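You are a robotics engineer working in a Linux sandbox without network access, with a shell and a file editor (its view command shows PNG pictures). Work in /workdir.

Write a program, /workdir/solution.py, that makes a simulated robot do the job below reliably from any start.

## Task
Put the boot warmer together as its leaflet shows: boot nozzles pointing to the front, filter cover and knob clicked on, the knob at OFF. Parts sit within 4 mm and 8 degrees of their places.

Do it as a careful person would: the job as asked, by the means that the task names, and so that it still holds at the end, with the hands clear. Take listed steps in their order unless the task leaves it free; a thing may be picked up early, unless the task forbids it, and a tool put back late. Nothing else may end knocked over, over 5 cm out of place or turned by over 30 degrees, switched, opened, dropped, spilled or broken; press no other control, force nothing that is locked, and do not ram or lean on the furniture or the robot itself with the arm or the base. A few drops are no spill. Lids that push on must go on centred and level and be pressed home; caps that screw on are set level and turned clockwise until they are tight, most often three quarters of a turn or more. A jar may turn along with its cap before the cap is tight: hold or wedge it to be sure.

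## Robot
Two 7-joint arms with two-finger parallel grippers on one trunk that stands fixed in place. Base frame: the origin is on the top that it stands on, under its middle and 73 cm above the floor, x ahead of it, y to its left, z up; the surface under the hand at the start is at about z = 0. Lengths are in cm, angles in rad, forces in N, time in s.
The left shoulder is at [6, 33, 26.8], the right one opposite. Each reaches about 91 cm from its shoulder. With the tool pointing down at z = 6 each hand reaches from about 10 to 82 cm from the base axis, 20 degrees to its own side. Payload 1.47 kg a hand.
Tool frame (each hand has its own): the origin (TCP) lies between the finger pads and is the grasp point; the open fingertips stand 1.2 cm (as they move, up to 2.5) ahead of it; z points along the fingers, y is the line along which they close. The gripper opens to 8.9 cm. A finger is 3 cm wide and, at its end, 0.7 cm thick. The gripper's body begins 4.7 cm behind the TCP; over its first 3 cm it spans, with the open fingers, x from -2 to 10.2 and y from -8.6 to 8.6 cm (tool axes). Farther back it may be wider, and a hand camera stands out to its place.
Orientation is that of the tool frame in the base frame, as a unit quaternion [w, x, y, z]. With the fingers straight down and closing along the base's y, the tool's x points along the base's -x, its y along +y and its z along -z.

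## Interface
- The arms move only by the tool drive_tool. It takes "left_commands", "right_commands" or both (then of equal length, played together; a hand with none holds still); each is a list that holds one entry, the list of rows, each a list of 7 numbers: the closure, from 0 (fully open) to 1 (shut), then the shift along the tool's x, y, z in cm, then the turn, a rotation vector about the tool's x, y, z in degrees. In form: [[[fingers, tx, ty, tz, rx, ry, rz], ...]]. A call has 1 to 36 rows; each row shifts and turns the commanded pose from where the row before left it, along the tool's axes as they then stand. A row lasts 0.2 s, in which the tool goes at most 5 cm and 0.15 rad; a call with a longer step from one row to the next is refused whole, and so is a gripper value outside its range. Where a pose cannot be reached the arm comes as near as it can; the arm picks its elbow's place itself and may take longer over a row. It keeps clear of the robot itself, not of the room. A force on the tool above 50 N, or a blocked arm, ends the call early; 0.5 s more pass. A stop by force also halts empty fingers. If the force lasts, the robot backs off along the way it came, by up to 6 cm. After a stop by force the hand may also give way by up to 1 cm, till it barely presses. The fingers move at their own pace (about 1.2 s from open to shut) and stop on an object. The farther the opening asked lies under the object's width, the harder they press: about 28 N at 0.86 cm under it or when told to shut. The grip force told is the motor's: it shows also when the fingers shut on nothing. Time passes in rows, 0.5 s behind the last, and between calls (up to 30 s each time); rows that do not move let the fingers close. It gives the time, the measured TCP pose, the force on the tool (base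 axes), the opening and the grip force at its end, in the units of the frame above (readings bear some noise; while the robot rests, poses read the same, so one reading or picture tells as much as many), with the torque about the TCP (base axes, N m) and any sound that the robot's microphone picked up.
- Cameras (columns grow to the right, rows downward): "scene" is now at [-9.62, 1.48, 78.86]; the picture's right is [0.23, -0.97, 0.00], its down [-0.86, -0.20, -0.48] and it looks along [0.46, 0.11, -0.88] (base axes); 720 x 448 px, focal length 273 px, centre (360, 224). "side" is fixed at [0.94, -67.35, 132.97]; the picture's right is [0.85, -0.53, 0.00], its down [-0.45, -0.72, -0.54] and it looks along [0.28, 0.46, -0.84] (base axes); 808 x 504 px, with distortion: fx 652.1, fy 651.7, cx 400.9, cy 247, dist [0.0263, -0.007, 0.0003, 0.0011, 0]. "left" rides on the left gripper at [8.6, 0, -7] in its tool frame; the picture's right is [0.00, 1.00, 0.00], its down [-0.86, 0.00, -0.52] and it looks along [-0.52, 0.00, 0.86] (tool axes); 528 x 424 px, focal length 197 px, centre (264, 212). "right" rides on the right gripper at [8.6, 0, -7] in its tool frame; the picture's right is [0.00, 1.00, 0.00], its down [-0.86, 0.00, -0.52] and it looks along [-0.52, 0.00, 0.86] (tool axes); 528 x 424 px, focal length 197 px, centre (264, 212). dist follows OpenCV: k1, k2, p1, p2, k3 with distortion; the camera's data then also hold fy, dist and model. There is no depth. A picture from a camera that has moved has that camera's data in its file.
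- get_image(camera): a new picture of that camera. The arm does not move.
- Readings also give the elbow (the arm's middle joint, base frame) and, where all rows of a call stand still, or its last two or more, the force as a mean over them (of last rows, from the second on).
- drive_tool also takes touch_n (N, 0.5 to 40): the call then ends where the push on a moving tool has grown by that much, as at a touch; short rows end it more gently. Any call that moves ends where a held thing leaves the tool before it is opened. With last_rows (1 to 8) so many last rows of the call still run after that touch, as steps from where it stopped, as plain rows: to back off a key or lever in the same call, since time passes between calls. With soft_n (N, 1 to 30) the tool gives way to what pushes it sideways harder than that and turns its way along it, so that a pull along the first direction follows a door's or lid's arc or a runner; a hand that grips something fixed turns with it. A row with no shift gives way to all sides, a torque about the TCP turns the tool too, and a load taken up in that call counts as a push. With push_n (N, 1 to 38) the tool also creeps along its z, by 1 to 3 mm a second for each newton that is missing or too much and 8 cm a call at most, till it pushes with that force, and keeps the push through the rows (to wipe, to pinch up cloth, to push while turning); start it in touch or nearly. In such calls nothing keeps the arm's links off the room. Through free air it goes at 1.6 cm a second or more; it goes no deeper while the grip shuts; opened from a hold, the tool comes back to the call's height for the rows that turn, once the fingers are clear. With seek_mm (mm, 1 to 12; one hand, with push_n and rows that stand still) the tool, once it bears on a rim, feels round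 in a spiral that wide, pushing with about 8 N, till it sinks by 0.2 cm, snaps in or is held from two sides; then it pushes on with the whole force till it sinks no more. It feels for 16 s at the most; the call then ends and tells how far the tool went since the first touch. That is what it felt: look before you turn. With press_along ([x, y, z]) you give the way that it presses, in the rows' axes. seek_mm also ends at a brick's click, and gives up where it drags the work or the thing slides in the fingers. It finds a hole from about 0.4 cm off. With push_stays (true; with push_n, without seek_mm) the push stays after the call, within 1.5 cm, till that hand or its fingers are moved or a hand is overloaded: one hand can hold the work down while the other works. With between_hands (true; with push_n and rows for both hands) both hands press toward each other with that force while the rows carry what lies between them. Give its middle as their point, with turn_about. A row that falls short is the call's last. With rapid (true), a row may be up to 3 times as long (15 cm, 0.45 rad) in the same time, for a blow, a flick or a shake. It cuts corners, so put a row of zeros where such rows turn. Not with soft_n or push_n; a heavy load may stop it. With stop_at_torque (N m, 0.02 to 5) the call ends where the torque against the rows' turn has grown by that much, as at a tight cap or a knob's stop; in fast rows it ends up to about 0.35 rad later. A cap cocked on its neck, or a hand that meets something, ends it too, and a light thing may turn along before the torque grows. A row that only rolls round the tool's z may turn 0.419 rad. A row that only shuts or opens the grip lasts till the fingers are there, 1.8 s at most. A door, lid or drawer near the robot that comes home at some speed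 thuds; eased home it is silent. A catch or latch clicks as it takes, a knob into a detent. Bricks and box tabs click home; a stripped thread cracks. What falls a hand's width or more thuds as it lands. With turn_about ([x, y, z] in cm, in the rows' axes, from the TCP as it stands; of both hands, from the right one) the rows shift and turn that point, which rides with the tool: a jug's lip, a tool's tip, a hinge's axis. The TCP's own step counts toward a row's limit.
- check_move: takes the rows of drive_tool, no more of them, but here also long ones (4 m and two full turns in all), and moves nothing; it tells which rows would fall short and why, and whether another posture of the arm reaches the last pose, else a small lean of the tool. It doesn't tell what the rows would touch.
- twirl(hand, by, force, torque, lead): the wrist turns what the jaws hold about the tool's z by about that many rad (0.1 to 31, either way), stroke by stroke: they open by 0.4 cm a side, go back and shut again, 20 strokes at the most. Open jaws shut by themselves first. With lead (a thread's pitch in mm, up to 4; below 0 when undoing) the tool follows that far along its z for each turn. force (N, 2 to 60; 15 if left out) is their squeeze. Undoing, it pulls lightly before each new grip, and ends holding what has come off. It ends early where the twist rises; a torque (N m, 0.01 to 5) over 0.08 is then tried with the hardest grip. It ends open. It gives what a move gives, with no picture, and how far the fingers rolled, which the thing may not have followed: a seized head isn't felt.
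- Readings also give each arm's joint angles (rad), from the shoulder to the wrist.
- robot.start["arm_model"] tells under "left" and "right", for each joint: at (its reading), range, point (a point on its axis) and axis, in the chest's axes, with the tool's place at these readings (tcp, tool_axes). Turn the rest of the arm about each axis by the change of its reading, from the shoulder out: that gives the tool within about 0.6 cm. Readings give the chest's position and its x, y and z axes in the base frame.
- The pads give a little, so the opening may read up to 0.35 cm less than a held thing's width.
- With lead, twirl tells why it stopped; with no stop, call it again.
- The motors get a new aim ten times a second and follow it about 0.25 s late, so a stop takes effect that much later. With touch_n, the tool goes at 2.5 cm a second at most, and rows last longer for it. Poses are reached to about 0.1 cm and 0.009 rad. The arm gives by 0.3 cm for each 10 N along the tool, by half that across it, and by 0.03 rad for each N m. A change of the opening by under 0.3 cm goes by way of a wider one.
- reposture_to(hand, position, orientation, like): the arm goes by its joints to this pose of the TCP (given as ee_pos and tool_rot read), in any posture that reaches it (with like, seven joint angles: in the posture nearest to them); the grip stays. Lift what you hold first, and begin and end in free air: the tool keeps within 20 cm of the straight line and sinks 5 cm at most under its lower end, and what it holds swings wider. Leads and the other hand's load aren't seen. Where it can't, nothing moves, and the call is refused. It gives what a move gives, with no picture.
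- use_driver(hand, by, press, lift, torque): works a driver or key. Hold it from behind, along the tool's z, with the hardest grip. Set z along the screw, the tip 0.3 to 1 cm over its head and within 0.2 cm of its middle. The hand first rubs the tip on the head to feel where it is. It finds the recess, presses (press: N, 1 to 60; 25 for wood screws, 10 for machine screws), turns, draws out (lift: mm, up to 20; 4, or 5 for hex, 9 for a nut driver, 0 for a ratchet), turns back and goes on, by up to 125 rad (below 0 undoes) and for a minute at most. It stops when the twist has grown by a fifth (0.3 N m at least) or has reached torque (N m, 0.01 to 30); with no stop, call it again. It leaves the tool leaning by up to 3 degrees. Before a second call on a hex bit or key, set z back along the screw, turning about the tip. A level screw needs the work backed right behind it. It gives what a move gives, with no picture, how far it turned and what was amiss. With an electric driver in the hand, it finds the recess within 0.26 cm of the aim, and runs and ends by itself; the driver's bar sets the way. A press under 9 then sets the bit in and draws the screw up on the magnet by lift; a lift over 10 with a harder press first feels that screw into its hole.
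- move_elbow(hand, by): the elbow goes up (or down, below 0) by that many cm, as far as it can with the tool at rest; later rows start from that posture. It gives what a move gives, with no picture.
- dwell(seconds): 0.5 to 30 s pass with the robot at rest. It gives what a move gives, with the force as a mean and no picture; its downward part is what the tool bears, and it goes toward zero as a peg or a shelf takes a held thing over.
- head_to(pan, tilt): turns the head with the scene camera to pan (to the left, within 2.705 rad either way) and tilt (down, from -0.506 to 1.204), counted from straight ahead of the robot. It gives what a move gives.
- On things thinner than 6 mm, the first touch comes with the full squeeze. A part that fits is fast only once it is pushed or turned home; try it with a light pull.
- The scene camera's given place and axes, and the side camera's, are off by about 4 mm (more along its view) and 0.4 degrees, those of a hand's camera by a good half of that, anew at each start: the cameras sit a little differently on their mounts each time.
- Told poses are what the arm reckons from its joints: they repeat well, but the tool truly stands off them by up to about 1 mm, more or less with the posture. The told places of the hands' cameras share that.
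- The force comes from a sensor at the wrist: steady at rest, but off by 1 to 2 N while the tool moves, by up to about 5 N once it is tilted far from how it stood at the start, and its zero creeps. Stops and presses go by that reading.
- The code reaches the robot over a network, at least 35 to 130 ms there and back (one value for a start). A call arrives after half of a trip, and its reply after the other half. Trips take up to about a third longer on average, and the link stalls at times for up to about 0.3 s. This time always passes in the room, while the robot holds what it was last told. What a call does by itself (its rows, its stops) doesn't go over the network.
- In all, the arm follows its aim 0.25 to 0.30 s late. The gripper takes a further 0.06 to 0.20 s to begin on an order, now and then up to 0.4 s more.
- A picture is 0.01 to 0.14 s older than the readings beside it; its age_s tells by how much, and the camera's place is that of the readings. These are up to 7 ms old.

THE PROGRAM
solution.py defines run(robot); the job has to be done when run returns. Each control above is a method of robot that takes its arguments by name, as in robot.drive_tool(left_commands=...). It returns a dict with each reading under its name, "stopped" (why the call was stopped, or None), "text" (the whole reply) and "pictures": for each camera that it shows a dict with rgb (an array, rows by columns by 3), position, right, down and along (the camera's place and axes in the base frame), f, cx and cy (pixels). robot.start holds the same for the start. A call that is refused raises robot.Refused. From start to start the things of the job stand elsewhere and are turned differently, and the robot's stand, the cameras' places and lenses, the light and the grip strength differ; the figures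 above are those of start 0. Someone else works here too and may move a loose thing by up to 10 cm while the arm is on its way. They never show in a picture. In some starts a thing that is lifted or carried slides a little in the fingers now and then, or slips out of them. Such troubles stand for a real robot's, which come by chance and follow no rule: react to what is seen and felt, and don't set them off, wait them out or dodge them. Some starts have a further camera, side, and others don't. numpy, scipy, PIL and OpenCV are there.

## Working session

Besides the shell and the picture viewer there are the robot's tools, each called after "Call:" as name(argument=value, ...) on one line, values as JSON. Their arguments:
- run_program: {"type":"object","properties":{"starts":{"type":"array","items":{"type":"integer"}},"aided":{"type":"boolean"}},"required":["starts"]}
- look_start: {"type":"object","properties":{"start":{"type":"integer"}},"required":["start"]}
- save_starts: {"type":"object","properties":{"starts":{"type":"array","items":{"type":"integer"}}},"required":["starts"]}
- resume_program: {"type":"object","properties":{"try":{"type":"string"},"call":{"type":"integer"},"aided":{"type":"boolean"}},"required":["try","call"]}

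Start 0 reads:
time: 0.0
left_ee_pos: [40.28, 22.83, 37.59]
left_tool_rot: [0.0, -0.001, 1.0, 0.0]
left_wrist_force: [0.0, 0.0, 0.0]
left_wrist_torque: [0.0, 0.0, 0.0]
left_finger_gap: 8.89
left_gripper_force: 0.0
left_joint angles: [1.398, -0.627, -0.756, 1.979, -0.415, 1.642, -2.426]
left_elbow: [7.1, 47.52, 52.79]
right_ee_pos: [37.14, -12.43, 35.73]
right_tool_rot: [0.0, 0.0, 1.0, 0.0]
right_wrist_force: [0.0, 0.0, 0.0]
right_wrist_torque: [0.0, 0.0, 0.0]
right_finger_gap: 8.89
right_gripper_force: 0.1
right_joint angles: [1.079, -0.386, -0.393, 2.019, -0.145, 1.484, -2.416]
right_elbow: [4.7, -39.7, 55.8]
chest position: [0.01, 0.01, 26.8]
chest axes: [[1.0, 0.0004, 0.0], [-0.0004, 1.0, 0.0], [0.0, 0.0, 1.0]]
head pan, tilt: [0.229, 1.075]
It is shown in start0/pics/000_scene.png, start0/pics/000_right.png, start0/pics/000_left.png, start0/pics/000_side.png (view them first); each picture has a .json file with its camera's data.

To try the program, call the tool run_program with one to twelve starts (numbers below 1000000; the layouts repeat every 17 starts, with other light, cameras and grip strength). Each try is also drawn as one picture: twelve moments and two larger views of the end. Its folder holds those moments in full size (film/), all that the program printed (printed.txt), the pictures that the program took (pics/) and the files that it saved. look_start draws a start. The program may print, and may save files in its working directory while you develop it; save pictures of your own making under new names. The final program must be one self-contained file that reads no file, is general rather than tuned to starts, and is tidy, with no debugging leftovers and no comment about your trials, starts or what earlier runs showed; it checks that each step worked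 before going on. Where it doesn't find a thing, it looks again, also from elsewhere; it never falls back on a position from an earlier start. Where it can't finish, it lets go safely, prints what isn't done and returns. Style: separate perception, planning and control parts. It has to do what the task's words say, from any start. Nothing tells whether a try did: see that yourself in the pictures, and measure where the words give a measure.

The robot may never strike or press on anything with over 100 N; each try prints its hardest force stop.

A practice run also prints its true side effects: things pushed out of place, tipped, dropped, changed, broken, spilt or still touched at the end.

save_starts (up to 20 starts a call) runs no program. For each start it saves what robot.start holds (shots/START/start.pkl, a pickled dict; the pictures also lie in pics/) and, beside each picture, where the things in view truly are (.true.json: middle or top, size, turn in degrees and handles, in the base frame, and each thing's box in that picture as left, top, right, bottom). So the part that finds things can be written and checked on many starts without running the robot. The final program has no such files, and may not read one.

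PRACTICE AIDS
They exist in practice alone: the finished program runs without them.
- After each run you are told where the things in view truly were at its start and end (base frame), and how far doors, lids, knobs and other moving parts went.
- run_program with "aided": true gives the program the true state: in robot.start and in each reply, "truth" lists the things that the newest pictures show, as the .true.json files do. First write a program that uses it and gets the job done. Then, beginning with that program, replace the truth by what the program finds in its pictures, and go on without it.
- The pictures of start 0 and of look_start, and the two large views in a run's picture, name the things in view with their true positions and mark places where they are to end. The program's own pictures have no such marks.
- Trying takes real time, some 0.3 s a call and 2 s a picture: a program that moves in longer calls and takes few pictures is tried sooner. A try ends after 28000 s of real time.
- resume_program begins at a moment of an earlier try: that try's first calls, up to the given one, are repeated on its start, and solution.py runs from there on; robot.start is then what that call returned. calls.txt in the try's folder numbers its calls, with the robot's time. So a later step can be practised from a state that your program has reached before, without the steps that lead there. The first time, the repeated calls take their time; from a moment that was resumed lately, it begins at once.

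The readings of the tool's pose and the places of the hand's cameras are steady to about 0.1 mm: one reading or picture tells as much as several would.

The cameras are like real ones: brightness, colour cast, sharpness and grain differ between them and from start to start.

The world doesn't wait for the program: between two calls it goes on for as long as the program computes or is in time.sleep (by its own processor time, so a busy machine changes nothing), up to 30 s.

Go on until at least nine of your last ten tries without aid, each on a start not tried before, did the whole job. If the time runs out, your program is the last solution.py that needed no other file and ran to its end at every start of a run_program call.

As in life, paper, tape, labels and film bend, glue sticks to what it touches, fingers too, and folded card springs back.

```bash
cd /workdir; ls -laR . | head -50; cat start0/pics/*.json; nproc; free -g; python3 -c "import cv2, scipy, numpy, PIL; print(cv2.__version__, scipy.__version__, numpy.__version__, PIL.__version__)"; python3 --version
```

```text
.:
total 16
drwxr-xr-x  4 agent agent 4096 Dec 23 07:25 .
drwxr-xr-x 22 root  root  4096 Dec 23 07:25 ..
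drwxr-xr-x  2 agent agent 4096 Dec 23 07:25 pics
drwxr-xr-x  3 agent agent 4096 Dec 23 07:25 start0

./pics:
total 8
drwxr-xr-x 2 agent agent 4096 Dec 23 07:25 .
drwxr-xr-x 4 agent agent 4096 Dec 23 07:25 ..

./start0:
total 12
drwxr-xr-x 3 agent agent 4096 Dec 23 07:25 .
drwxr-xr-x 4 agent agent 4096 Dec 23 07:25 ..
drwxr-xr-x 2 agent agent 4096 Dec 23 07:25 pics

./start0/pics:
total 1700
drwxr-xr-x 2 agent agent   4096 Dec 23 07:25 .
drwxr-xr-x 3 agent agent   4096 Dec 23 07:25 ..
-rw-r--r-- 1 agent agent    189 Jan  1  1970 000_left.json
-rw-r--r-- 1 agent agent 338200 Jan  1  1970 000_left.png
-rw-r--r-- 1 agent agent    193 Jan  1  1970 000_right.json
-rw-r--r-- 1 agent agent 355362 Jan  1  1970 000_right.png
-rw-r--r-- 1 agent agent    191 Jan  1  1970 000_scene.json
-rw-r--r-- 1 agent agent 453089 Jan  1  1970 000_scene.png
-rw-r--r-- 1 agent agent    270 Jan  1  1970 000_side.json
-rw-r--r-- 1 agent agent 565084 Jan  1  1970 000_side.png
{"position": [31.75, 22.8, 44.7], "right": [-0.0014, 1.0, 0.001], "down": [0.8558, 0.0007, 0.5174], "along": [0.5174, 0.0016, -0.8558], "f": 197.1, "cx": 264.0, "cy": 212.0, "age_s": 0.104}{"position": [28.6, -12.48, 42.75], "right": [-0.0001, 1.0, 0.0006], "down": [0.8552, -0.0002, 0.5182], "along": [0.5182, 0.0006, -0.8552], "f": 197.1, "cx": 264.0, "cy": 212.0, "age_s": 0.115}{"position": [-9.62, 1.48, 78.86], "right": [0.2275, -0.9738, 0.0], "down": [-0.8562, -0.2, -0.4763], "along": [0.4639, 0.1083, -0.8793], "f": 272.7, "cx": 360.0, "cy": 224.0, "age_s": 0.102}{"position": [0.94, -67.35, 132.97], "right": [0.8496, -0.5274, 0.0], "down": [-0.445, -0.7169, -0.5367], "along": [0.283, 0.456, -0.8438], "f": 652.1, "cx": 400.9, "cy": 247.0, "fy": 651.7, "dist": [0.0263, -0.007, 0.0003, 0.0011, 0], "model": "radial", "age_s": 0.118}2
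               total        used        free      shared  buff/cache   available
Mem:               3           0           3           0           0           3
Swap:              0           0           0
4.12.0 1.16.1 2.3.5 12.3.0
Python 3.13.15
```

View /workdir/start0/pics/000_scene.png

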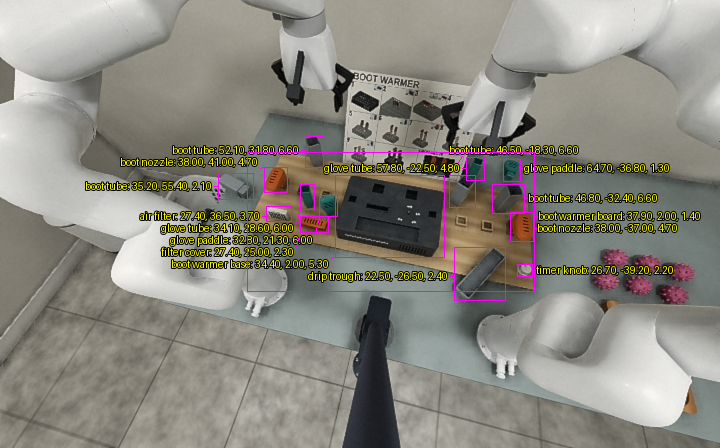

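View /workdir/start0/pics/000_right.png

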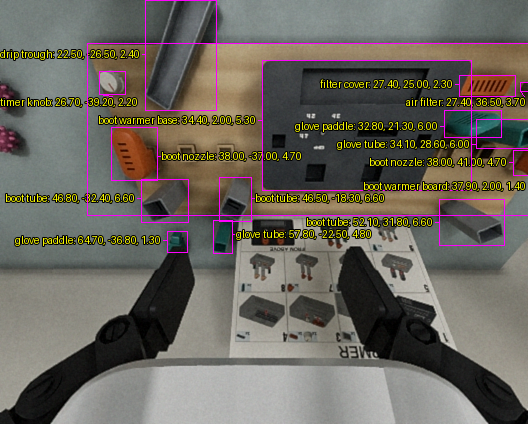

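View /workdir/start0/pics/000_left.png

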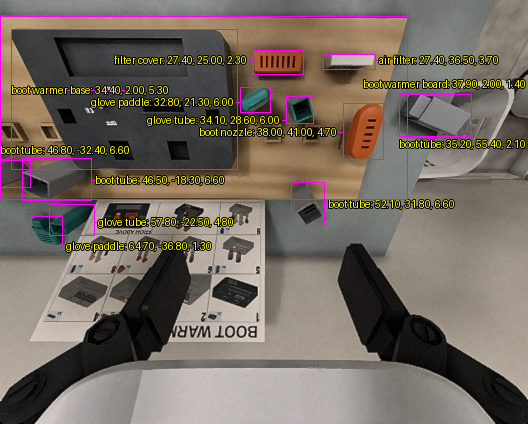

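View /workdir/start0/pics/000_side.png

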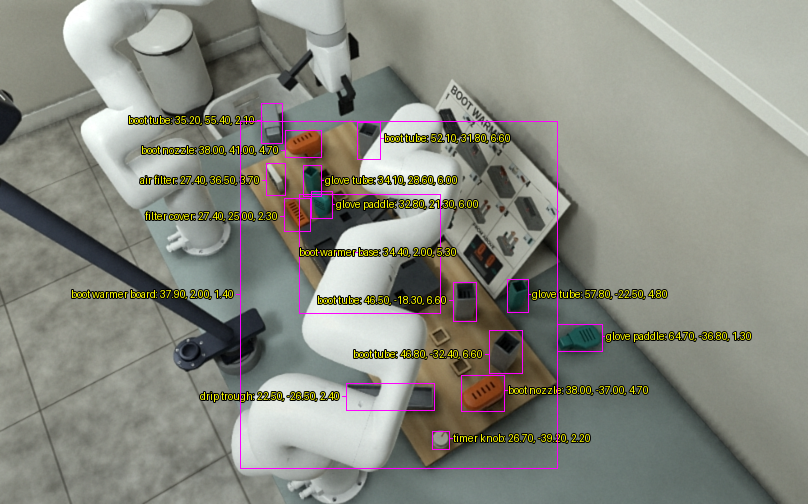

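Call:
save_starts(starts=[0,1,2,3,4,5,6,7,8,9,10,11,12,13,14,15,16])

```text
shots/0: start.pkl, pics/000_scene.true.json, pics/000_right.true.json, pics/000_left.true.json, pics/000_side.true.json
shots/1: start.pkl, pics/000_scene.true.json, pics/000_right.true.json, pics/000_left.true.json, pics/000_side.true.json
shots/2: start.pkl, pics/000_scene.true.json, pics/000_right.true.json, pics/000_left.true.json, pics/000_side.true.json
shots/3: start.pkl, pics/000_scene.true.json, pics/000_right.true.json, pics/000_left.true.json, pics/000_side.true.json
shots/4: start.pkl, pics/000_scene.true.json, pics/000_right.true.json, pics/000_left.true.json, pics/000_side.true.json
shots/5: start.pkl, pics/000_scene.true.json, pics/000_right.true.json, pics/000_left.true.json, pics/000_side.true.json
shots/6: start.pkl, pics/000_scene.true.json, pics/000_right.true.json, pics/000_left.true.json, pics/000_side.true.json
shots/7: start.pkl, pics/000_scene.true.json, pics/000_right.true.json, pics/000_left.true.json, pics/000_side.true.json
shots/8: start.pkl, pics/000_scene.true.json, pics/000_right.true.json, pics/000_left.true.json, pics/000_side.true.json
shots/9: start.pkl, pics/000_scene.true.json, pics/000_right.true.json, pics/000_left.true.json, pics/000_side.true.json
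shots/10: start.pkl, pics/000_scene.true.json, pics/000_right.true.json, pics/000_left.true.json, pics/000_side.true.json
shots/11: start.pkl, pics/000_scene.true.json, pics/000_right.true.json, pics/000_left.true.json, pics/000_side.true.json
shots/12: start.pkl, pics/000_scene.true.json, pics/000_right.true.json, pics/000_left.true.json, pics/000_side.true.json
shots/13: start.pkl, pics/000_scene.true.json, pics/000_right.true.json, pics/000_left.true.json, pics/000_side.true.json
shots/14: start.pkl, pics/000_scene.true.json, pics/000_right.true.json, pics/000_left.true.json, pics/000_side.true.json
shots/15: start.pkl, pics/000_scene.true.json, pics/000_right.true.json, pics/000_left.true.json, pics/000_side.true.json
shots/16: start.pkl, pics/000_scene.true.json, pics/000_right.true.json, pics/000_left.true.json, pics/000_side.true.json
```

```bash
cd /workdir; ls shots/0 shots/0/pics; cat shots/0/pics/000_scene.true.json | python3 -m json.tool | head -150; python3 -c "
import pickle
s=pickle.load(open('shots/0/start.pkl','rb'))
for k,v in s.items():
    if k=='pictures':
        for c,p in v.items(): print(c,{a:(b if a!='rgb' else b.shape) for a,b in p.items()})
    else: print(k,':',v)
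"
```

```text
shots/0:
pics
start.pkl

shots/0/pics:
000_left.json
000_left.png
000_left.true.json
000_right.json
000_right.png
000_right.true.json
000_scene.json
000_scene.png
000_scene.true.json
000_side.json
000_side.png
000_side.true.json
{
    "time_s": 0.0,
    "things": [
        {
            "name": "boot tube",
            "centre": [
                35.2,
                55.4,
                2.1
            ],
            "size": [
                4.2,
                4.2,
                10.8
            ],
            "yaw": 162.0,
            "tilt": 90,
            "foot_top_z": [
                0.0,
                4.2
            ],
            "box": [
                218,
                173,
                253,
                199
            ]
        },
        {
            "name": "boot tube",
            "centre": [
                46.5,
                -18.3,
                6.6
            ],
            "size": [
                4.2,
                4.2,
                10.8
            ],
            "yaw": 61.0,
            "tilt": 0,
            "foot_top_z": [
                1.2,
                12.0
            ],
            "box": [
                449,
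                175,
                475,
                207
            ]
        },
        {
            "name": "boot tube",
            "centre": [
                52.1,
                31.8,
                6.6
            ],
            "size": [
                4.2,
                4.2,
                10.8
            ],
            "yaw": -54.0,
            "tilt": 0,
            "foot_top_z": [
                1.2,
                12.0
            ],
            "box": [
                305,
                136,
                323,
                167
            ]
        },
        {
            "name": "boot tube",
            "centre": [
                46.8,
                -32.4,
                6.6
            ],
            "size": [
                4.2,
                4.2,
                10.8
            ],
            "yaw": -164.0,
            "tilt": 0,
            "foot_top_z": [
                1.2,
                12.0
            ],
            "box": [
                492,
                184,
                524,
                213
            ]
        },
        {
            "name": "boot nozzle",
            "centre": [
                38.0,
                41.0,
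                4.7
            ],
            "size": [
                4.6,
                9.4,
                7.0
            ],
            "yaw": -90.0,
            "tilt": 0,
            "foot_top_z": [
                1.2,
                8.2
            ],
            "box": [
                264,
                167,
                287,
                192
            ]
        },
        {
            "name": "glove tube",
            "centre": [
                34.1,
                28.6,
                6.0
            ],
            "size": [
                3.0,
                3.0,
                9.6
            ],
            "yaw": 112.0,
            "tilt": 0,
            "foot_top_z": [
                1.2,
                10.8
            ],
            "box": [
                300,
                184,
                314,
stopped : None
text : time: 0.0
left_ee_pos: [40.28, 22.83, 37.59]
left_tool_rot: [0.0, -0.001, 1.0, 0.0]
left_wrist_force: [0.0, 0.0, 0.0]
left_wrist_torque: [0.0, 0.0, 0.0]
left_finger_gap: 8.89
left_gripper_force: 0.0
left_joint angles: [1.398, -0.627, -0.756, 1.979, -0.415, 1.642, -2.426]
left_elbow: [7.1, 47.52, 52.79]
right_ee_pos: [37.14, -12.43, 35.73]
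right_tool_rot: [0.0, 0.0, 1.0, 0.0]
right_wrist_force: [0.0, 0.0, 0.0]
right_wrist_torque: [0.0, 0.0, 0.0]
right_finger_gap: 8.89
right_gripper_force: 0.1
right_joint angles: [1.079, -0.386, -0.393, 2.019, -0.145, 1.484, -2.416]
right_elbow: [4.7, -39.7, 55.8]
chest position: [0.01, 0.01, 26.8]
chest axes: [[1.0, 0.0004, 0.0], [-0.0004, 1.0, 0.0], [0.0, 0.0, 1.0]]
head pan, tilt: [0.229, 1.075]
time : 0.0
left_ee_pos : [40.28, 22.83, 37.59]
left_tool_rot : [0.0, -0.001, 1.0, 0.0]
left_wrist_force : [0.0, 0.0, 0.0]
left_wrist_torque : [0.0, 0.0, 0.0]
left_finger_gap : 8.89
left_gripper_force : 0.0
left_joint angles : [1.398, -0.627, -0.756, 1.979, -0.415, 1.642, -2.426]
left_elbow : [7.1, 47.52, 52.79]
right_ee_pos : [37.14, -12.43, 35.73]
right_tool_rot : [0.0, 0.0, 1.0, 0.0]
right_wrist_force : [0.0, 0.0, 0.0]
right_wrist_torque : [0.0, 0.0, 0.0]
right_finger_gap : 8.89
right_gripper_force : 0.1
right_joint angles : [1.079, -0.386, -0.393, 2.019, -0.145, 1.484, -2.416]
right_elbow : [4.7, -39.7, 55.8]
chest position : [0.01, 0.01, 26.8]
chest axes : [[1.0, 0.0004, 0.0], [-0.0004, 1.0, 0.0], [0.0, 0.0, 1.0]]
head pan, tilt : [0.229, 1.075]
scene {'position': array([-9.62,  1.48, 78.86]), 'right': array([ 0.2275, -0.9738,  0.    ]), 'down': array([-0.8562, -0.2   , -0.4763]), 'along': array([ 0.4639,  0.1083, -0.8793]), 'f': 272.7, 'cx': 360.0, 'cy': 224.0, 'age_s': 0.102, 'rgb': (448, 720, 3)}
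right {'position': array([ 28.6 , -12.48,  42.75]), 'right': array([-1.e-04,  1.e+00,  6.e-04]), 'down': array([ 8.552e-01, -2.000e-04,  5.182e-01]), 'along': array([ 5.182e-01,  6.000e-04, -8.552e-01]), 'f': 197.1, 'cx': 264.0, 'cy': 212.0, 'age_s': 0.115, 'rgb': (424, 528, 3)}
left {'position': array([31.75, 22.8 , 44.7 ]), 'right': array([-0.0014,  1.    ,  0.001 ]), 'down': array([8.558e-01, 7.000e-04, 5.174e-01]), 'along': array([ 0.5174,  0.0016, -0.8558]), 'f': 197.1, 'cx': 264.0, 'cy': 212.0, 'age_s': 0.104, 'rgb': (424, 528, 3)}
side {'position': array([  0.94, -67.35, 132.97]), 'right': array([ 0.8496, -0.5274,  0.    ]), 'down': array([-0.445 , -0.7169, -0.5367]), 'along': array([ 0.283 ,  0.456 , -0.8438]), 'f': 652.1, 'cx': 400.9, 'cy': 247.0, 'fy': 651.7, 'dist': array([ 0.0263, -0.007 ,  0.0003,  0.0011,  0.    ]), 'model': 'radial', 'age_s': 0.118, 'rgb': (504, 808, 3)}
arm_model : {'left': {'at': [1.39749, -0.6271, -0.75485, 1.97851, -0.41469, 1.6427, -2.42566], 'range': [[-3.05433, 3.05433], [-2.02458, 2.05949], [-3.05433, 3.05433], [-0.05236, 3.15905], [-3.05433, 3.05433], [-1.65806, 3.10669], [-3.05433, 3.05433]], 'point': [[6.0, 33.0, 0.0], [6.0, 33.0, 0.0], [3.04, 49.93, 23.73], [7.11, 47.5, 25.97], [34.57, 27.79, 35.49], [34.57, 27.79, 35.49], [40.31, 22.81, 25.79]], 'axis': [[0.0, 0.0, -1.0], [0.985, 0.1724, 0.0], [0.1012, -0.578, -0.8098], [0.6218, 0.6721, -0.402], [-0.7531, 0.654, -0.0713], [0.6557, 0.755, -0.0001], [0.0005, -0.0002, 1.0]], 'slides': [False, False, False, False, False, False, False], 'tcp': [40.3, 22.82, 10.81], 'tool_axes': [[-1.0, -0.0009, 0.0005], [-0.0009, 1.0, 0.0002], [-0.0005, 0.0002, -1.0]]}, 'right': {'at': [1.07844, -0.38642, -0.39218, 2.019, -0.14573, 1.48301, -2.41588], 'range': [[-3.05433, 3.05433], [-2.02458, 2.05949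], [-3.05433, 3.05433], [-0.05236, 3.15905], [-3.05433, 3.05433], [-1.65806, 3.10669], [-3.05433, 3.05433]], 'point': [[6.0, -33.0, 0.0], [6.0, -33.0, 0.0], [0.78, -42.73, 27.14], [4.67, -39.72, 28.97], [31.45, -17.48, 33.61], [31.45, -17.48, 33.61], [37.14, -12.44, 23.92]], 'axis': [[0.0, 0.0, 1.0], [-0.8812, 0.4727, 0.0], [-0.1781, -0.3321, 0.9263], [-0.647, 0.7488, 0.144], [0.7454, 0.6609, -0.0875], [-0.6635, 0.7482, -0.0006], [0.0006, -0.0003, -1.0]], 'slides': [False, False, False, False, False, False, False], 'tcp': [37.15, -12.44, 8.94], 'tool_axes': [[-1.0, 0.0003, -0.0006], [0.0003, 1.0, -0.0003], [0.0006, -0.0003, -1.0]]}}
```

```bash
cd /workdir; cat > showtruth.py <<'E'
import json,glob,sys
def truth(s):
    d={}
    for f in sorted(glob.glob(f'shots/{s}/pics/*.true.json')):
        for t in json.load(open(f))['things']:
            t=dict(t); t.pop('box',None)
            d[(t['name'],tuple(t.get('centre',t.get('top',[]))))]=t
    return [d[k] for k in sorted(d)]
if __name__=='__main__':
  for s in sys.argv[1:]:
    print('== start',s)
    for t in truth(s):
        print('  ',' '.join(str(v) if k in('name','centre','size') else f'{k}={v}' for k,v in t.items()))
E
python3 showtruth.py 0 1 2 3 4 5; python3 -c "
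import json; d=json.load(open('shots/0/pics/000_scene.true.json')); print([k for k in d])"
```

```text
== start 0
   air filter [27.4, 36.5, 3.7] [6.6, 1.4, 5.0] yaw=-90.0 tilt=0 foot_top_z=[1.2, 6.2]
   boot nozzle [38.0, -37.0, 4.7] [4.6, 9.4, 7.0] yaw=-90.0 tilt=0 foot_top_z=[1.2, 8.2]
   boot nozzle [38.0, 41.0, 4.7] [4.6, 9.4, 7.0] yaw=-90.0 tilt=0 foot_top_z=[1.2, 8.2]
   boot tube [35.2, 55.4, 2.1] [4.2, 4.2, 10.8] yaw=162.0 tilt=90 foot_top_z=[0.0, 4.2]
   boot tube [46.5, -18.3, 6.6] [4.2, 4.2, 10.8] yaw=61.0 tilt=0 foot_top_z=[1.2, 12.0]
   boot tube [46.8, -32.4, 6.6] [4.2, 4.2, 10.8] yaw=-164.0 tilt=0 foot_top_z=[1.2, 12.0]
   boot tube [52.1, 31.8, 6.6] [4.2, 4.2, 10.8] yaw=-54.0 tilt=0 foot_top_z=[1.2, 12.0]
   boot warmer base [34.4, 2.0, 5.3] [30.0, 20.0, 8.1] yaw=-90.0 tilt=0 foot_top_z=[1.2, 9.3]
   boot warmer board [37.9, 2.0, 1.4] [88.0, 33.0, 2.8] yaw=-90.0 tilt=0 foot_top_z=[0.0, 2.8]
   drip trough [22.5, -26.5, 2.4] [18.0, 4.4, 2.4] yaw=-34.0 tilt=0 foot_top_z=[1.2, 3.6]
   filter cover [27.4, 25.0, 2.3] [8.2, 3.0, 2.2] yaw=-90.0 tilt=0 foot_top_z=[1.2, 3.4]
   glove paddle [32.8, 21.3, 6.0] [5.2, 3.0, 9.5] yaw=-61.0 tilt=0 foot_top_z=[1.2, 10.7]
   glove paddle [64.7, -36.8, 1.3] [5.2, 3.0, 9.5] yaw=-103.0 tilt=96 foot_top_z=[-0.7, 3.3]
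   glove tube [34.1, 28.6, 6.0] [3.0, 3.0, 9.6] yaw=112.0 tilt=0 foot_top_z=[1.2, 10.8]
   glove tube [57.8, -22.5, 4.8] [3.0, 3.0, 9.6] yaw=78.0 tilt=0 foot_top_z=[0.0, 9.6]
   timer knob [26.7, -39.2, 2.2] [3.1, 2.9, 1.9] yaw=-65.0 tilt=0 foot_top_z=[1.2, 3.1]
== start 1
   air filter [27.4, 26.5, 3.7] [6.6, 1.4, 5.0] yaw=-90.0 tilt=0 foot_top_z=[1.2, 6.2]
   boot nozzle [38.0, -47.0, 4.7] [4.6, 9.4, 7.0] yaw=-90.0 tilt=0 foot_top_z=[1.2, 8.2]
   boot nozzle [38.0, 31.0, 4.7] [4.6, 9.4, 7.0] yaw=-90.0 tilt=0 foot_top_z=[1.2, 8.2]
   boot tube [36.3, -61.4, 2.1] [4.2, 4.2, 10.8] yaw=-2.0 tilt=90 foot_top_z=[0.0, 4.2]
   boot tube [48.5, 13.2, 6.6] [4.2, 4.2, 10.8] yaw=-26.0 tilt=0 foot_top_z=[1.2, 12.0]
   boot tube [48.8, -29.5, 6.6] [4.2, 4.2, 10.8] yaw=31.0 tilt=0 foot_top_z=[1.2, 12.0]
   boot tube [49.5, -5.6, 6.6] [4.2, 4.2, 10.8] yaw=-174.0 tilt=0 foot_top_z=[1.2, 12.0]
   boot warmer base [34.4, -8.0, 5.3] [30.0, 20.0, 8.1] yaw=-90.0 tilt=0 foot_top_z=[1.2, 9.3]
   boot warmer board [37.9, -8.0, 1.4] [88.0, 33.0, 2.8] yaw=-90.0 tilt=0 foot_top_z=[0.0, 2.8]
   drip trough [21.6, -38.5, 2.4] [18.0, 4.4, 2.4] yaw=-148.0 tilt=0 foot_top_z=[1.2, 3.6]
   filter cover [28.9, 15.1, 2.3] [8.2, 3.0, 2.2] yaw=-113.0 tilt=0 foot_top_z=[1.2, 3.4]
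   glove paddle [29.3, 37.5, 4.8] [5.2, 3.0, 9.5] yaw=32.0 tilt=0 foot_top_z=[0.0, 9.5]
   glove paddle [49.9, -18.8, 6.0] [5.2, 3.0, 9.5] yaw=61.0 tilt=0 foot_top_z=[1.2, 10.7]
   glove tube [18.8, -27.7, 4.8] [3.0, 3.0, 9.6] yaw=-50.0 tilt=0 foot_top_z=[0.0, 9.6]
   glove tube [36.1, 10.9, 6.0] [3.0, 3.0, 9.6] yaw=-157.0 tilt=0 foot_top_z=[1.2, 10.8]
   timer knob [27.8, -51.0, 2.2] [3.1, 2.9, 1.9] yaw=120.0 tilt=0 foot_top_z=[1.2, 3.1]
== start 2
   air filter [27.4, 36.5, 3.7] [6.6, 1.4, 5.0] yaw=-90.0 tilt=0 foot_top_z=[1.2, 6.2]
   boot nozzle [38.0, -37.0, 4.7] [4.6, 9.4, 7.0] yaw=-90.0 tilt=0 foot_top_z=[1.2, 8.2]
   boot nozzle [38.0, 41.0, 4.7] [4.6, 9.4, 7.0] yaw=-90.0 tilt=0 foot_top_z=[1.2, 8.2]
   boot tube [19.0, -9.0, 5.4] [4.2, 4.2, 10.8] yaw=-152.0 tilt=0 foot_top_z=[0.0, 10.8]
   boot tube [38.3, -45.6, 5.4] [4.2, 4.2, 10.8] yaw=-18.0 tilt=0 foot_top_z=[0.0, 10.8]
   boot tube [48.6, 23.7, 6.6] [4.2, 4.2, 10.8] yaw=-70.0 tilt=0 foot_top_z=[1.2, 12.0]
   boot tube [57.8, 34.2, 5.4] [4.2, 4.2, 10.8] yaw=-13.0 tilt=0 foot_top_z=[0.0, 10.8]
   boot warmer base [34.4, 2.0, 5.3] [30.0, 20.0, 8.1] yaw=-90.0 tilt=0 foot_top_z=[1.2, 9.3]
   boot warmer board [37.9, 2.0, 1.4] [88.0, 33.0, 2.8] yaw=-90.0 tilt=0 foot_top_z=[0.0, 2.8]
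   drip trough [26.7, -25.3, 2.4] [18.0, 4.4, 2.4] yaw=-90.0 tilt=0 foot_top_z=[1.2, 3.6]
   filter cover [27.6, 23.4, 2.3] [8.2, 3.0, 2.2] yaw=-141.0 tilt=0 foot_top_z=[1.2, 3.4]
   glove paddle [17.2, 25.7, 4.8] [5.2, 3.0, 9.5] yaw=117.0 tilt=0 foot_top_z=[0.0, 9.5]
   glove paddle [44.4, -17.9, 6.0] [5.2, 3.0, 9.5] yaw=-48.0 tilt=0 foot_top_z=[1.2, 10.7]
   glove tube [19.5, -23.9, 4.8] [3.0, 3.0, 9.6] yaw=98.0 tilt=0 foot_top_z=[0.0, 9.6]
   glove tube [50.6, 14.6, 6.0] [3.0, 3.0, 9.6] yaw=92.0 tilt=0 foot_top_z=[1.2, 10.8]
   timer knob [26.7, -39.2, 2.2] [3.1, 2.9, 1.9] yaw=-65.0 tilt=0 foot_top_z=[1.2, 3.1]
== start 3
   air filter [27.4, 46.5, 3.7] [6.6, 1.4, 5.0] yaw=-90.0 tilt=0 foot_top_z=[1.2, 6.2]
   boot nozzle [38.0, -27.0, 4.7] [4.6, 9.4, 7.0] yaw=-90.0 tilt=0 foot_top_z=[1.2, 8.2]
   boot nozzle [38.0, 51.0, 4.7] [4.6, 9.4, 7.0] yaw=-90.0 tilt=0 foot_top_z=[1.2, 8.2]
   boot tube [27.2, -35.9, 5.4] [4.2, 4.2, 10.8] yaw=152.0 tilt=0 foot_top_z=[0.0, 10.8]
   boot tube [34.4, -20.0, 6.6] [4.2, 4.2, 10.8] yaw=-79.0 tilt=0 foot_top_z=[1.2, 12.0]
   boot tube [45.9, 38.2, 6.6] [4.2, 4.2, 10.8] yaw=-15.0 tilt=0 foot_top_z=[1.2, 12.0]
   boot tube [62.6, 47.7, 2.1] [4.2, 4.2, 10.8] yaw=106.0 tilt=90 foot_top_z=[0.0, 4.2]
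   boot warmer base [34.4, 12.0, 5.3] [30.0, 20.0, 8.1] yaw=-90.0 tilt=0 foot_top_z=[1.2, 9.3]
   drip trough [19.4, -3.8, 1.9] [18.0, 4.4, 2.4] yaw=-84.0 tilt=14 foot_top_z=[0.0, 3.9]
   dryer ball [36.0, -55.2, 2.6] [5.4, 5.5, 5.2] yaw=-35.0 tilt=4 foot_top_z=[-0.2, 5.5]
   filter cover [27.4, 35.0, 2.3] [8.2, 3.0, 2.2] yaw=-90.0 tilt=0 foot_top_z=[1.2, 3.4]
   glove paddle [18.7, 36.5, 4.8] [5.2, 3.0, 9.5] yaw=77.0 tilt=0 foot_top_z=[0.0, 9.5]
   glove paddle [60.5, -22.9, 1.3] [5.2, 3.0, 9.5] yaw=-98.0 tilt=96 foot_top_z=[-0.7, 3.3]
   glove tube [15.2, 25.5, 1.5] [3.0, 3.0, 9.6] yaw=-95.0 tilt=90 foot_top_z=[0.0, 3.0]
   glove tube [51.7, -2.9, 6.0] [3.0, 3.0, 9.6] yaw=82.0 tilt=0 foot_top_z=[1.2, 10.8]
   timer knob [25.8, -27.9, 2.2] [3.1, 2.9, 1.9] yaw=112.0 tilt=0 foot_top_z=[1.2, 3.1]
== start 4
   air filter [27.4, 36.5, 3.7] [6.6, 1.4, 5.0] yaw=-90.0 tilt=0 foot_top_z=[1.2, 6.2]
   boot nozzle [38.0, -37.0, 4.7] [4.6, 9.4, 7.0] yaw=-90.0 tilt=0 foot_top_z=[1.2, 8.2]
   boot nozzle [38.0, 41.0, 4.7] [4.6, 9.4, 7.0] yaw=-90.0 tilt=0 foot_top_z=[1.2, 8.2]
   boot tube [31.6, -23.5, 6.6] [4.2, 4.2, 10.8] yaw=-23.0 tilt=0 foot_top_z=[1.2, 12.0]
   boot tube [35.2, 30.1, 6.6] [4.2, 4.2, 10.8] yaw=-61.0 tilt=0 foot_top_z=[1.2, 12.0]
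   boot tube [48.1, -14.6, 6.6] [4.2, 4.2, 10.8] yaw=-81.0 tilt=0 foot_top_z=[1.2, 12.0]
   boot tube [48.9, 14.3, 6.6] [4.2, 4.2, 10.8] yaw=131.0 tilt=0 foot_top_z=[1.2, 12.0]
   boot warmer base [34.4, 2.0, 5.3] [30.0, 20.0, 8.1] yaw=-90.0 tilt=0 foot_top_z=[1.2, 9.3]
   boot warmer board [37.9, 2.0, 1.4] [88.0, 33.0, 2.8] yaw=-90.0 tilt=0 foot_top_z=[0.0, 2.8]
   drip trough [18.0, -23.1, 2.1] [18.0, 4.4, 2.4] yaw=163.0 tilt=5 foot_top_z=[0.0, 4.2]
   filter cover [27.5, 20.5, 2.3] [8.2, 3.0, 2.2] yaw=-178.0 tilt=0 foot_top_z=[1.2, 3.4]
   glove paddle [18.1, 16.7, 4.8] [5.2, 3.0, 9.5] yaw=-54.0 tilt=0 foot_top_z=[0.0, 9.5]
   glove paddle [53.2, -25.4, 6.0] [5.2, 3.0, 9.5] yaw=-120.0 tilt=0 foot_top_z=[1.2, 10.7]
   glove tube [21.9, 39.9, 6.0] [3.0, 3.0, 9.6] yaw=-123.0 tilt=0 foot_top_z=[1.2, 10.8]
   glove tube [46.7, -33.4, 6.0] [3.0, 3.0, 9.6] yaw=-117.0 tilt=0 foot_top_z=[1.2, 10.8]
   timer knob [29.6, -39.4, 2.2] [3.1, 2.9, 1.9] yaw=-117.0 tilt=0 foot_top_z=[1.2, 3.1]
== start 5
   air filter [29.0, 24.7, 3.7] [6.6, 1.4, 5.0] yaw=-136.0 tilt=0 foot_top_z=[1.2, 6.2]
   boot nozzle [38.0, -47.0, 4.7] [4.6, 9.4, 7.0] yaw=-90.0 tilt=0 foot_top_z=[1.2, 8.2]
   boot nozzle [38.0, 31.0, 4.7] [4.6, 9.4, 7.0] yaw=-90.0 tilt=0 foot_top_z=[1.2, 8.2]
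   boot tube [48.7, -20.4, 6.6] [4.2, 4.2, 10.8] yaw=29.0 tilt=0 foot_top_z=[1.2, 12.0]
   boot tube [49.5, 2.9, 6.6] [4.2, 4.2, 10.8] yaw=-157.0 tilt=0 foot_top_z=[1.2, 12.0]
   boot tube [50.1, 32.0, 6.6] [4.2, 4.2, 10.8] yaw=72.0 tilt=0 foot_top_z=[1.2, 12.0]
   boot tube [57.0, -34.1, 5.4] [4.2, 4.2, 10.8] yaw=-93.0 tilt=0 foot_top_z=[0.0, 10.8]
   boot warmer base [34.4, -8.0, 5.3] [30.0, 20.0, 8.1] yaw=-90.0 tilt=0 foot_top_z=[1.2, 9.3]
   boot warmer board [37.9, -8.0, 1.4] [88.0, 33.0, 2.8] yaw=-90.0 tilt=0 foot_top_z=[0.0, 2.8]
   drip trough [25.3, -34.1, 2.4] [18.0, 4.4, 2.4] yaw=-171.0 tilt=0 foot_top_z=[1.2, 3.6]
   filter cover [28.6, 12.7, 2.3] [8.2, 3.0, 2.2] yaw=114.0 tilt=0 foot_top_z=[1.2, 3.4]
   glove paddle [18.2, -44.7, 4.8] [5.2, 3.0, 9.5] yaw=89.0 tilt=0 foot_top_z=[0.0, 9.5]
   glove paddle [19.3, 2.6, 4.8] [5.2, 3.0, 9.5] yaw=-52.0 tilt=0 foot_top_z=[0.0, 9.5]
   glove tube [16.7, -24.9, 4.8] [3.0, 3.0, 9.6] yaw=-146.0 tilt=0 foot_top_z=[0.0, 9.6]
   glove tube [17.5, 9.8, 4.8] [3.0, 3.0, 9.6] yaw=59.0 tilt=0 foot_top_z=[0.0, 9.6]
   timer knob [26.7, -49.2, 2.2] [3.1, 2.9, 1.9] yaw=-65.0 tilt=0 foot_top_z=[1.2, 3.1]
['time_s', 'things']
```

```bash
cd /workdir; python3 -c "
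import cv2,numpy as np
ims=[cv2.imread(f'shots/{s}/pics/000_scene.png') for s in range(17)]
print([i.shape for i in ims])
for k in range(3):
    sub=[cv2.resize(i,(720,448)) for i in ims[k*6:k*6+6]]
    while len(sub)<6: sub.append(np.zeros_like(sub[0]))
    cv2.imwrite(f'pics/scenes{k}.png',np.vstack([np.hstack(sub[j*2:j*2+2]) for j in range(3)]))
"
```

```text
[(448, 720, 3), (448, 720, 3), (448, 720, 3), (448, 720, 3), (448, 720, 3), (448, 720, 3), (448, 720, 3), (448, 720, 3), (448, 720, 3), (448, 720, 3), (448, 720, 3), (448, 720, 3), (448, 720, 3), (448, 720, 3), (448, 720, 3), (448, 720, 3), (448, 720, 3)]
```

View /workdir/pics/scenes0.png

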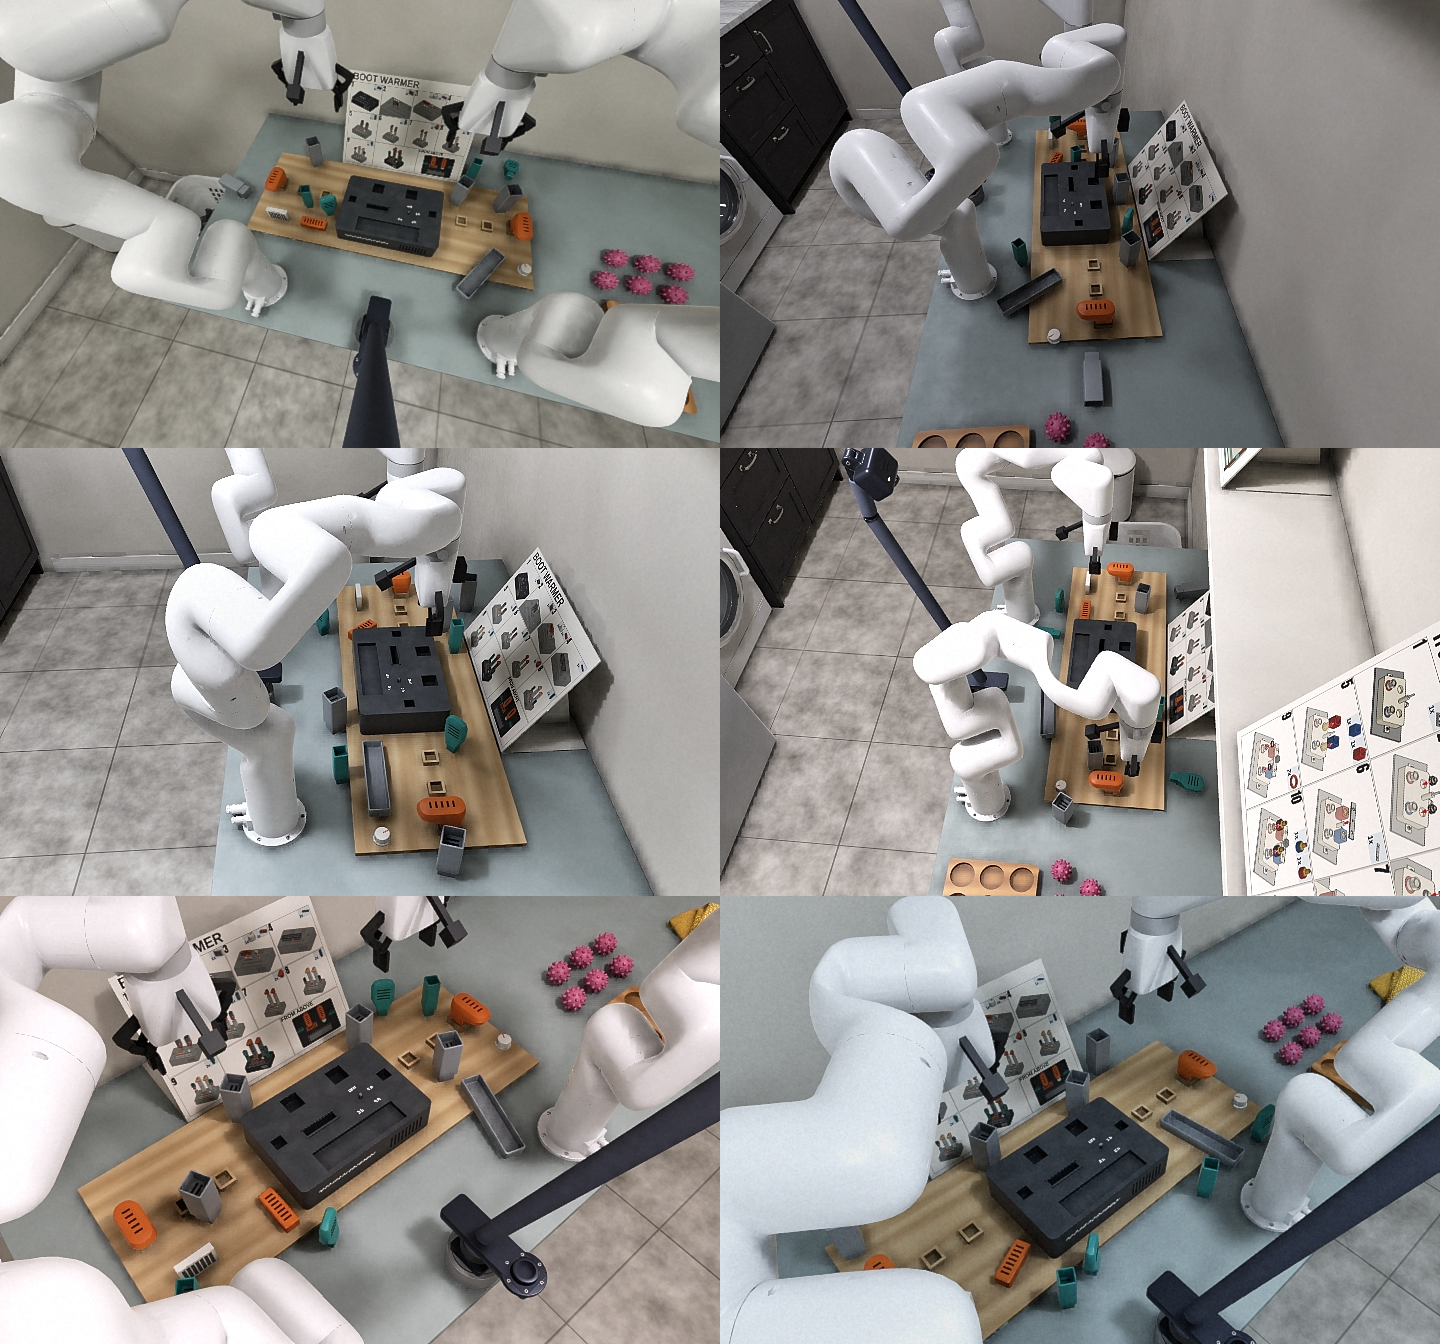

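```bash
cd /workdir; cat > showtruth2.py <<'E'
from showtruth import truth
import sys
ab={'air filter':'filt','boot nozzle':'noz','boot tube':'BT','boot warmer base':'base','boot warmer board':'board','drip trough':'trough','filter cover':'cover','glove paddle':'pad','glove tube':'GT','timer knob':'knob'}
for s in sys.argv[1:]:
    print(s,'|',' '.join(f"{ab.get(t['name'],t['name'])}({t['centre'][0]:.0f},{t['centre'][1]:.0f},{t['centre'][2]:.1f};{t['yaw']:.0f}{'' if t['tilt']==0 else ',T%d'%t['tilt']})" for t in truth(s) if t['name']!='boot warmer board'))
E
python3 showtruth2.py 6 7 8 9 10 11 12 13 14 15 16
```

```text
6 | filt(27,36,3.7;-90) noz(38,-37,4.7;-90) noz(38,41,4.7;-90) BT(11,21,2.1;-168,T90) BT(46,32,6.6;-126) BT(49,-29,6.6;13) BT(50,-36,6.6;-149) base(34,2,5.3;-90) trough(17,-19,1.2;90) cover(27,25,2.3;-90) pad(26,52,1.3;-3,T96) pad(26,-20,6.0;-124) GT(22,33,6.0;-116) GT(57,-34,4.8;119) knob(27,-39,2.2;-65)
7 | filt(27,36,3.7;-90) noz(38,-37,4.7;-90) noz(38,41,4.7;-90) BT(44,-28,6.6;-53) BT(48,39,6.6;141) BT(50,16,6.6;-114) BT(52,-27,6.6;-5) base(34,2,5.3;-90) trough(22,-25,2.4;-55) cover(29,24,2.3;-123) pad(48,8,6.0;171) pad(53,-37,6.0;147) GT(26,-47,4.8;-44) GT(57,38,4.8;-106) knob(29,-41,2.2;-94)
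8 | filt(27,33,3.7;83) noz(38,-42,4.7;-90) noz(38,36,4.7;-90) BT(34,17,6.6;0) BT(46,-32,6.6;38) BT(51,-7,6.6;-14) BT(51,15,6.6;-79) base(34,-3,5.3;-90) boot warmer leaflet(65,-3,13.3;-90) trough(23,-29,2.4;33) cover(27,20,2.3;-90) pad(33,44,4.8;-65) pad(59,-35,1.3;68,T96) GT(35,27,6.0;14) GT(48,-13,6.0;-95) knob(27,-44,2.2;-65)
9 | filt(27,46,3.7;-90) noz(38,51,4.7;-90) BT(12,-24,2.1;-93,T90) BT(50,15,6.6;-3) BT(56,40,5.4;-92) BT(58,-15,5.4;-162) trough(17,-12,2.0;144,T5) dryer ball(36,-55,2.6;-35,T4) cover(27,35,2.3;-90) pad(36,58,4.8;21) pad(50,-7,6.0;-178) GT(34,43,6.0;-179) GT(34,-16,6.0;167) knob(27,-29,2.2;-65)
10 | filt(27,26,3.7;-90) noz(38,-47,4.7;-90) noz(38,31,4.7;-90) BT(18,18,5.4;56) BT(45,22,6.6;154) BT(48,-52,6.6;-129) BT(58,-36,5.4;-62) base(34,-8,5.3;-90) trough(27,-35,2.4;-90) cover(27,15,2.3;-90) pad(34,-33,6.0;147) pad(47,31,6.0;-19) GT(20,-37,4.8;-23) GT(53,25,6.0;-13) knob(27,-49,2.2;-65)
11 | filt(27,36,3.7;-90) noz(38,-37,4.7;-90) noz(38,41,4.7;-90) BT(25,-24,6.6;-163) BT(32,-45,5.4;4) BT(44,22,6.6;-91) BT(53,37,6.6;-26) base(34,2,5.3;-90) boot warmer leaflet(65,2,13.3;-90) trough(19,-41,2.1;-124,T8) cover(27,25,2.3;-90) pad(30,54,1.3;-23,T96) pad(33,-21,6.0;-100) GT(17,-4,4.8;-117) GT(35,24,6.0;-15) knob(30,-40,2.2;172)
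12 | filt(27,16,3.7;-90) noz(38,-57,4.7;-90) noz(38,21,4.7;-90) BT(11,-6,2.1;112,T90) BT(47,-62,6.6;170) BT(50,21,6.6;31) BT(50,-30,6.6;97) base(34,-18,5.3;-90) trough(18,-51,2.1;15,T5) cover(27,5,2.3;-90) pad(17,-28,4.8;-89) pad(34,6,6.0;-168) GT(22,21,6.0;170) GT(33,-37,6.0;-67) knob(27,-59,2.2;-65)
13 | filt(27,46,3.7;-90) noz(38,-27,4.7;-90) noz(38,51,4.7;-90) BT(48,26,6.6;170) BT(49,0,6.6;-135) BT(49,-14,6.6;167) BT(50,50,6.6;160) base(34,12,5.3;-90) boot warmer leaflet(65,12,13.3;-90) trough(19,-19,2.1;-162,T6) cover(27,35,2.3;-90) pad(17,-2,4.8;11) pad(43,44,6.0;-94) GT(18,32,4.8;-11) GT(19,12,4.8;-132) knob(29,-31,2.2;50)
14 | filt(27,36,3.7;-90) noz(38,-37,4.7;-90) noz(38,41,4.7;-90) BT(18,-18,5.4;-92) BT(18,25,5.4;141) BT(49,10,6.6;65) BT(50,-0,6.6;-7) base(34,2,5.3;-90) trough(27,-25,2.4;-90) cover(27,25,2.3;-90) pad(50,-22,6.0;85) pad(57,37,4.8;53) GT(42,32,6.0;170) GT(56,-32,4.8;-82) knob(27,-41,2.2;47)
15 | filt(27,26,3.7;-90) noz(38,-47,4.7;-90) noz(38,31,4.7;-90) BT(18,-44,5.4;121) BT(35,40,5.4;5) BT(35,-56,5.4;-169) BT(50,-7,6.6;83) base(34,-8,5.3;-90) trough(27,-35,2.4;-90) cover(27,15,2.3;-90) pad(47,-38,6.0;-81) pad(64,16,1.3;102,T96) GT(16,-27,1.5;124,T90) GT(17,20,4.8;-154) knob(30,-49,2.2;151)
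16 | filt(27,32,3.7;-90) noz(38,-42,4.7;-90) noz(38,36,4.7;-90) BT(48,-26,6.6;61) BT(49,-46,6.6;-178) BT(50,34,6.6;71) BT(50,12,6.6;-69) base(34,-3,5.3;-90) trough(18,-37,1.2;-93) cover(26,20,2.3;40) pad(24,39,6.0;-120) pad(36,-35,6.0;-145) GT(33,-51,4.8;-49) GT(34,44,4.8;-48) knob(27,-44,2.2;-65)
```

Call:
look_start(start=4)

```text
time: 0.0
left_ee_pos: [40.64, 22.2, 34.29]
left_tool_rot: [0.0, -0.001, 1.0, 0.0]
left_wrist_force: [0.0, 0.0, 0.0]
left_wrist_torque: [0.0, 0.0, 0.0]
left_finger_gap: 8.88
left_gripper_force: 0.1
left_joint angles: [1.457, -0.668, -0.813, 2.068, -0.466, 1.571, -2.375]
left_elbow: [8.02, 48.7, 52.0]
right_ee_pos: [36.54, -14.03, 35.13]
right_tool_rot: [0.0, -0.001, 1.0, 0.0]
right_wrist_force: [0.0, 0.0, 0.0]
right_wrist_torque: [0.0, 0.0, 0.0]
right_finger_gap: 8.88
right_gripper_force: 0.1
right_joint angles: [1.086, -0.445, -0.408, 2.077, -0.173, 1.478, -2.416]
right_elbow: [3.99, -41.3, 55.31]
chest position: [-0.01, 0.01, 26.78]
chest axes: [[1.0, 0.0004, 0.0], [-0.0004, 1.0, 0.0], [0.0, 0.0, 1.0]]
pictures: runs/002_start4/pics/000_scene.png, runs/002_start4/pics/000_right.png, runs/002_start4/pics/000_left.png, runs/002_start4/pics/000_side.png
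```

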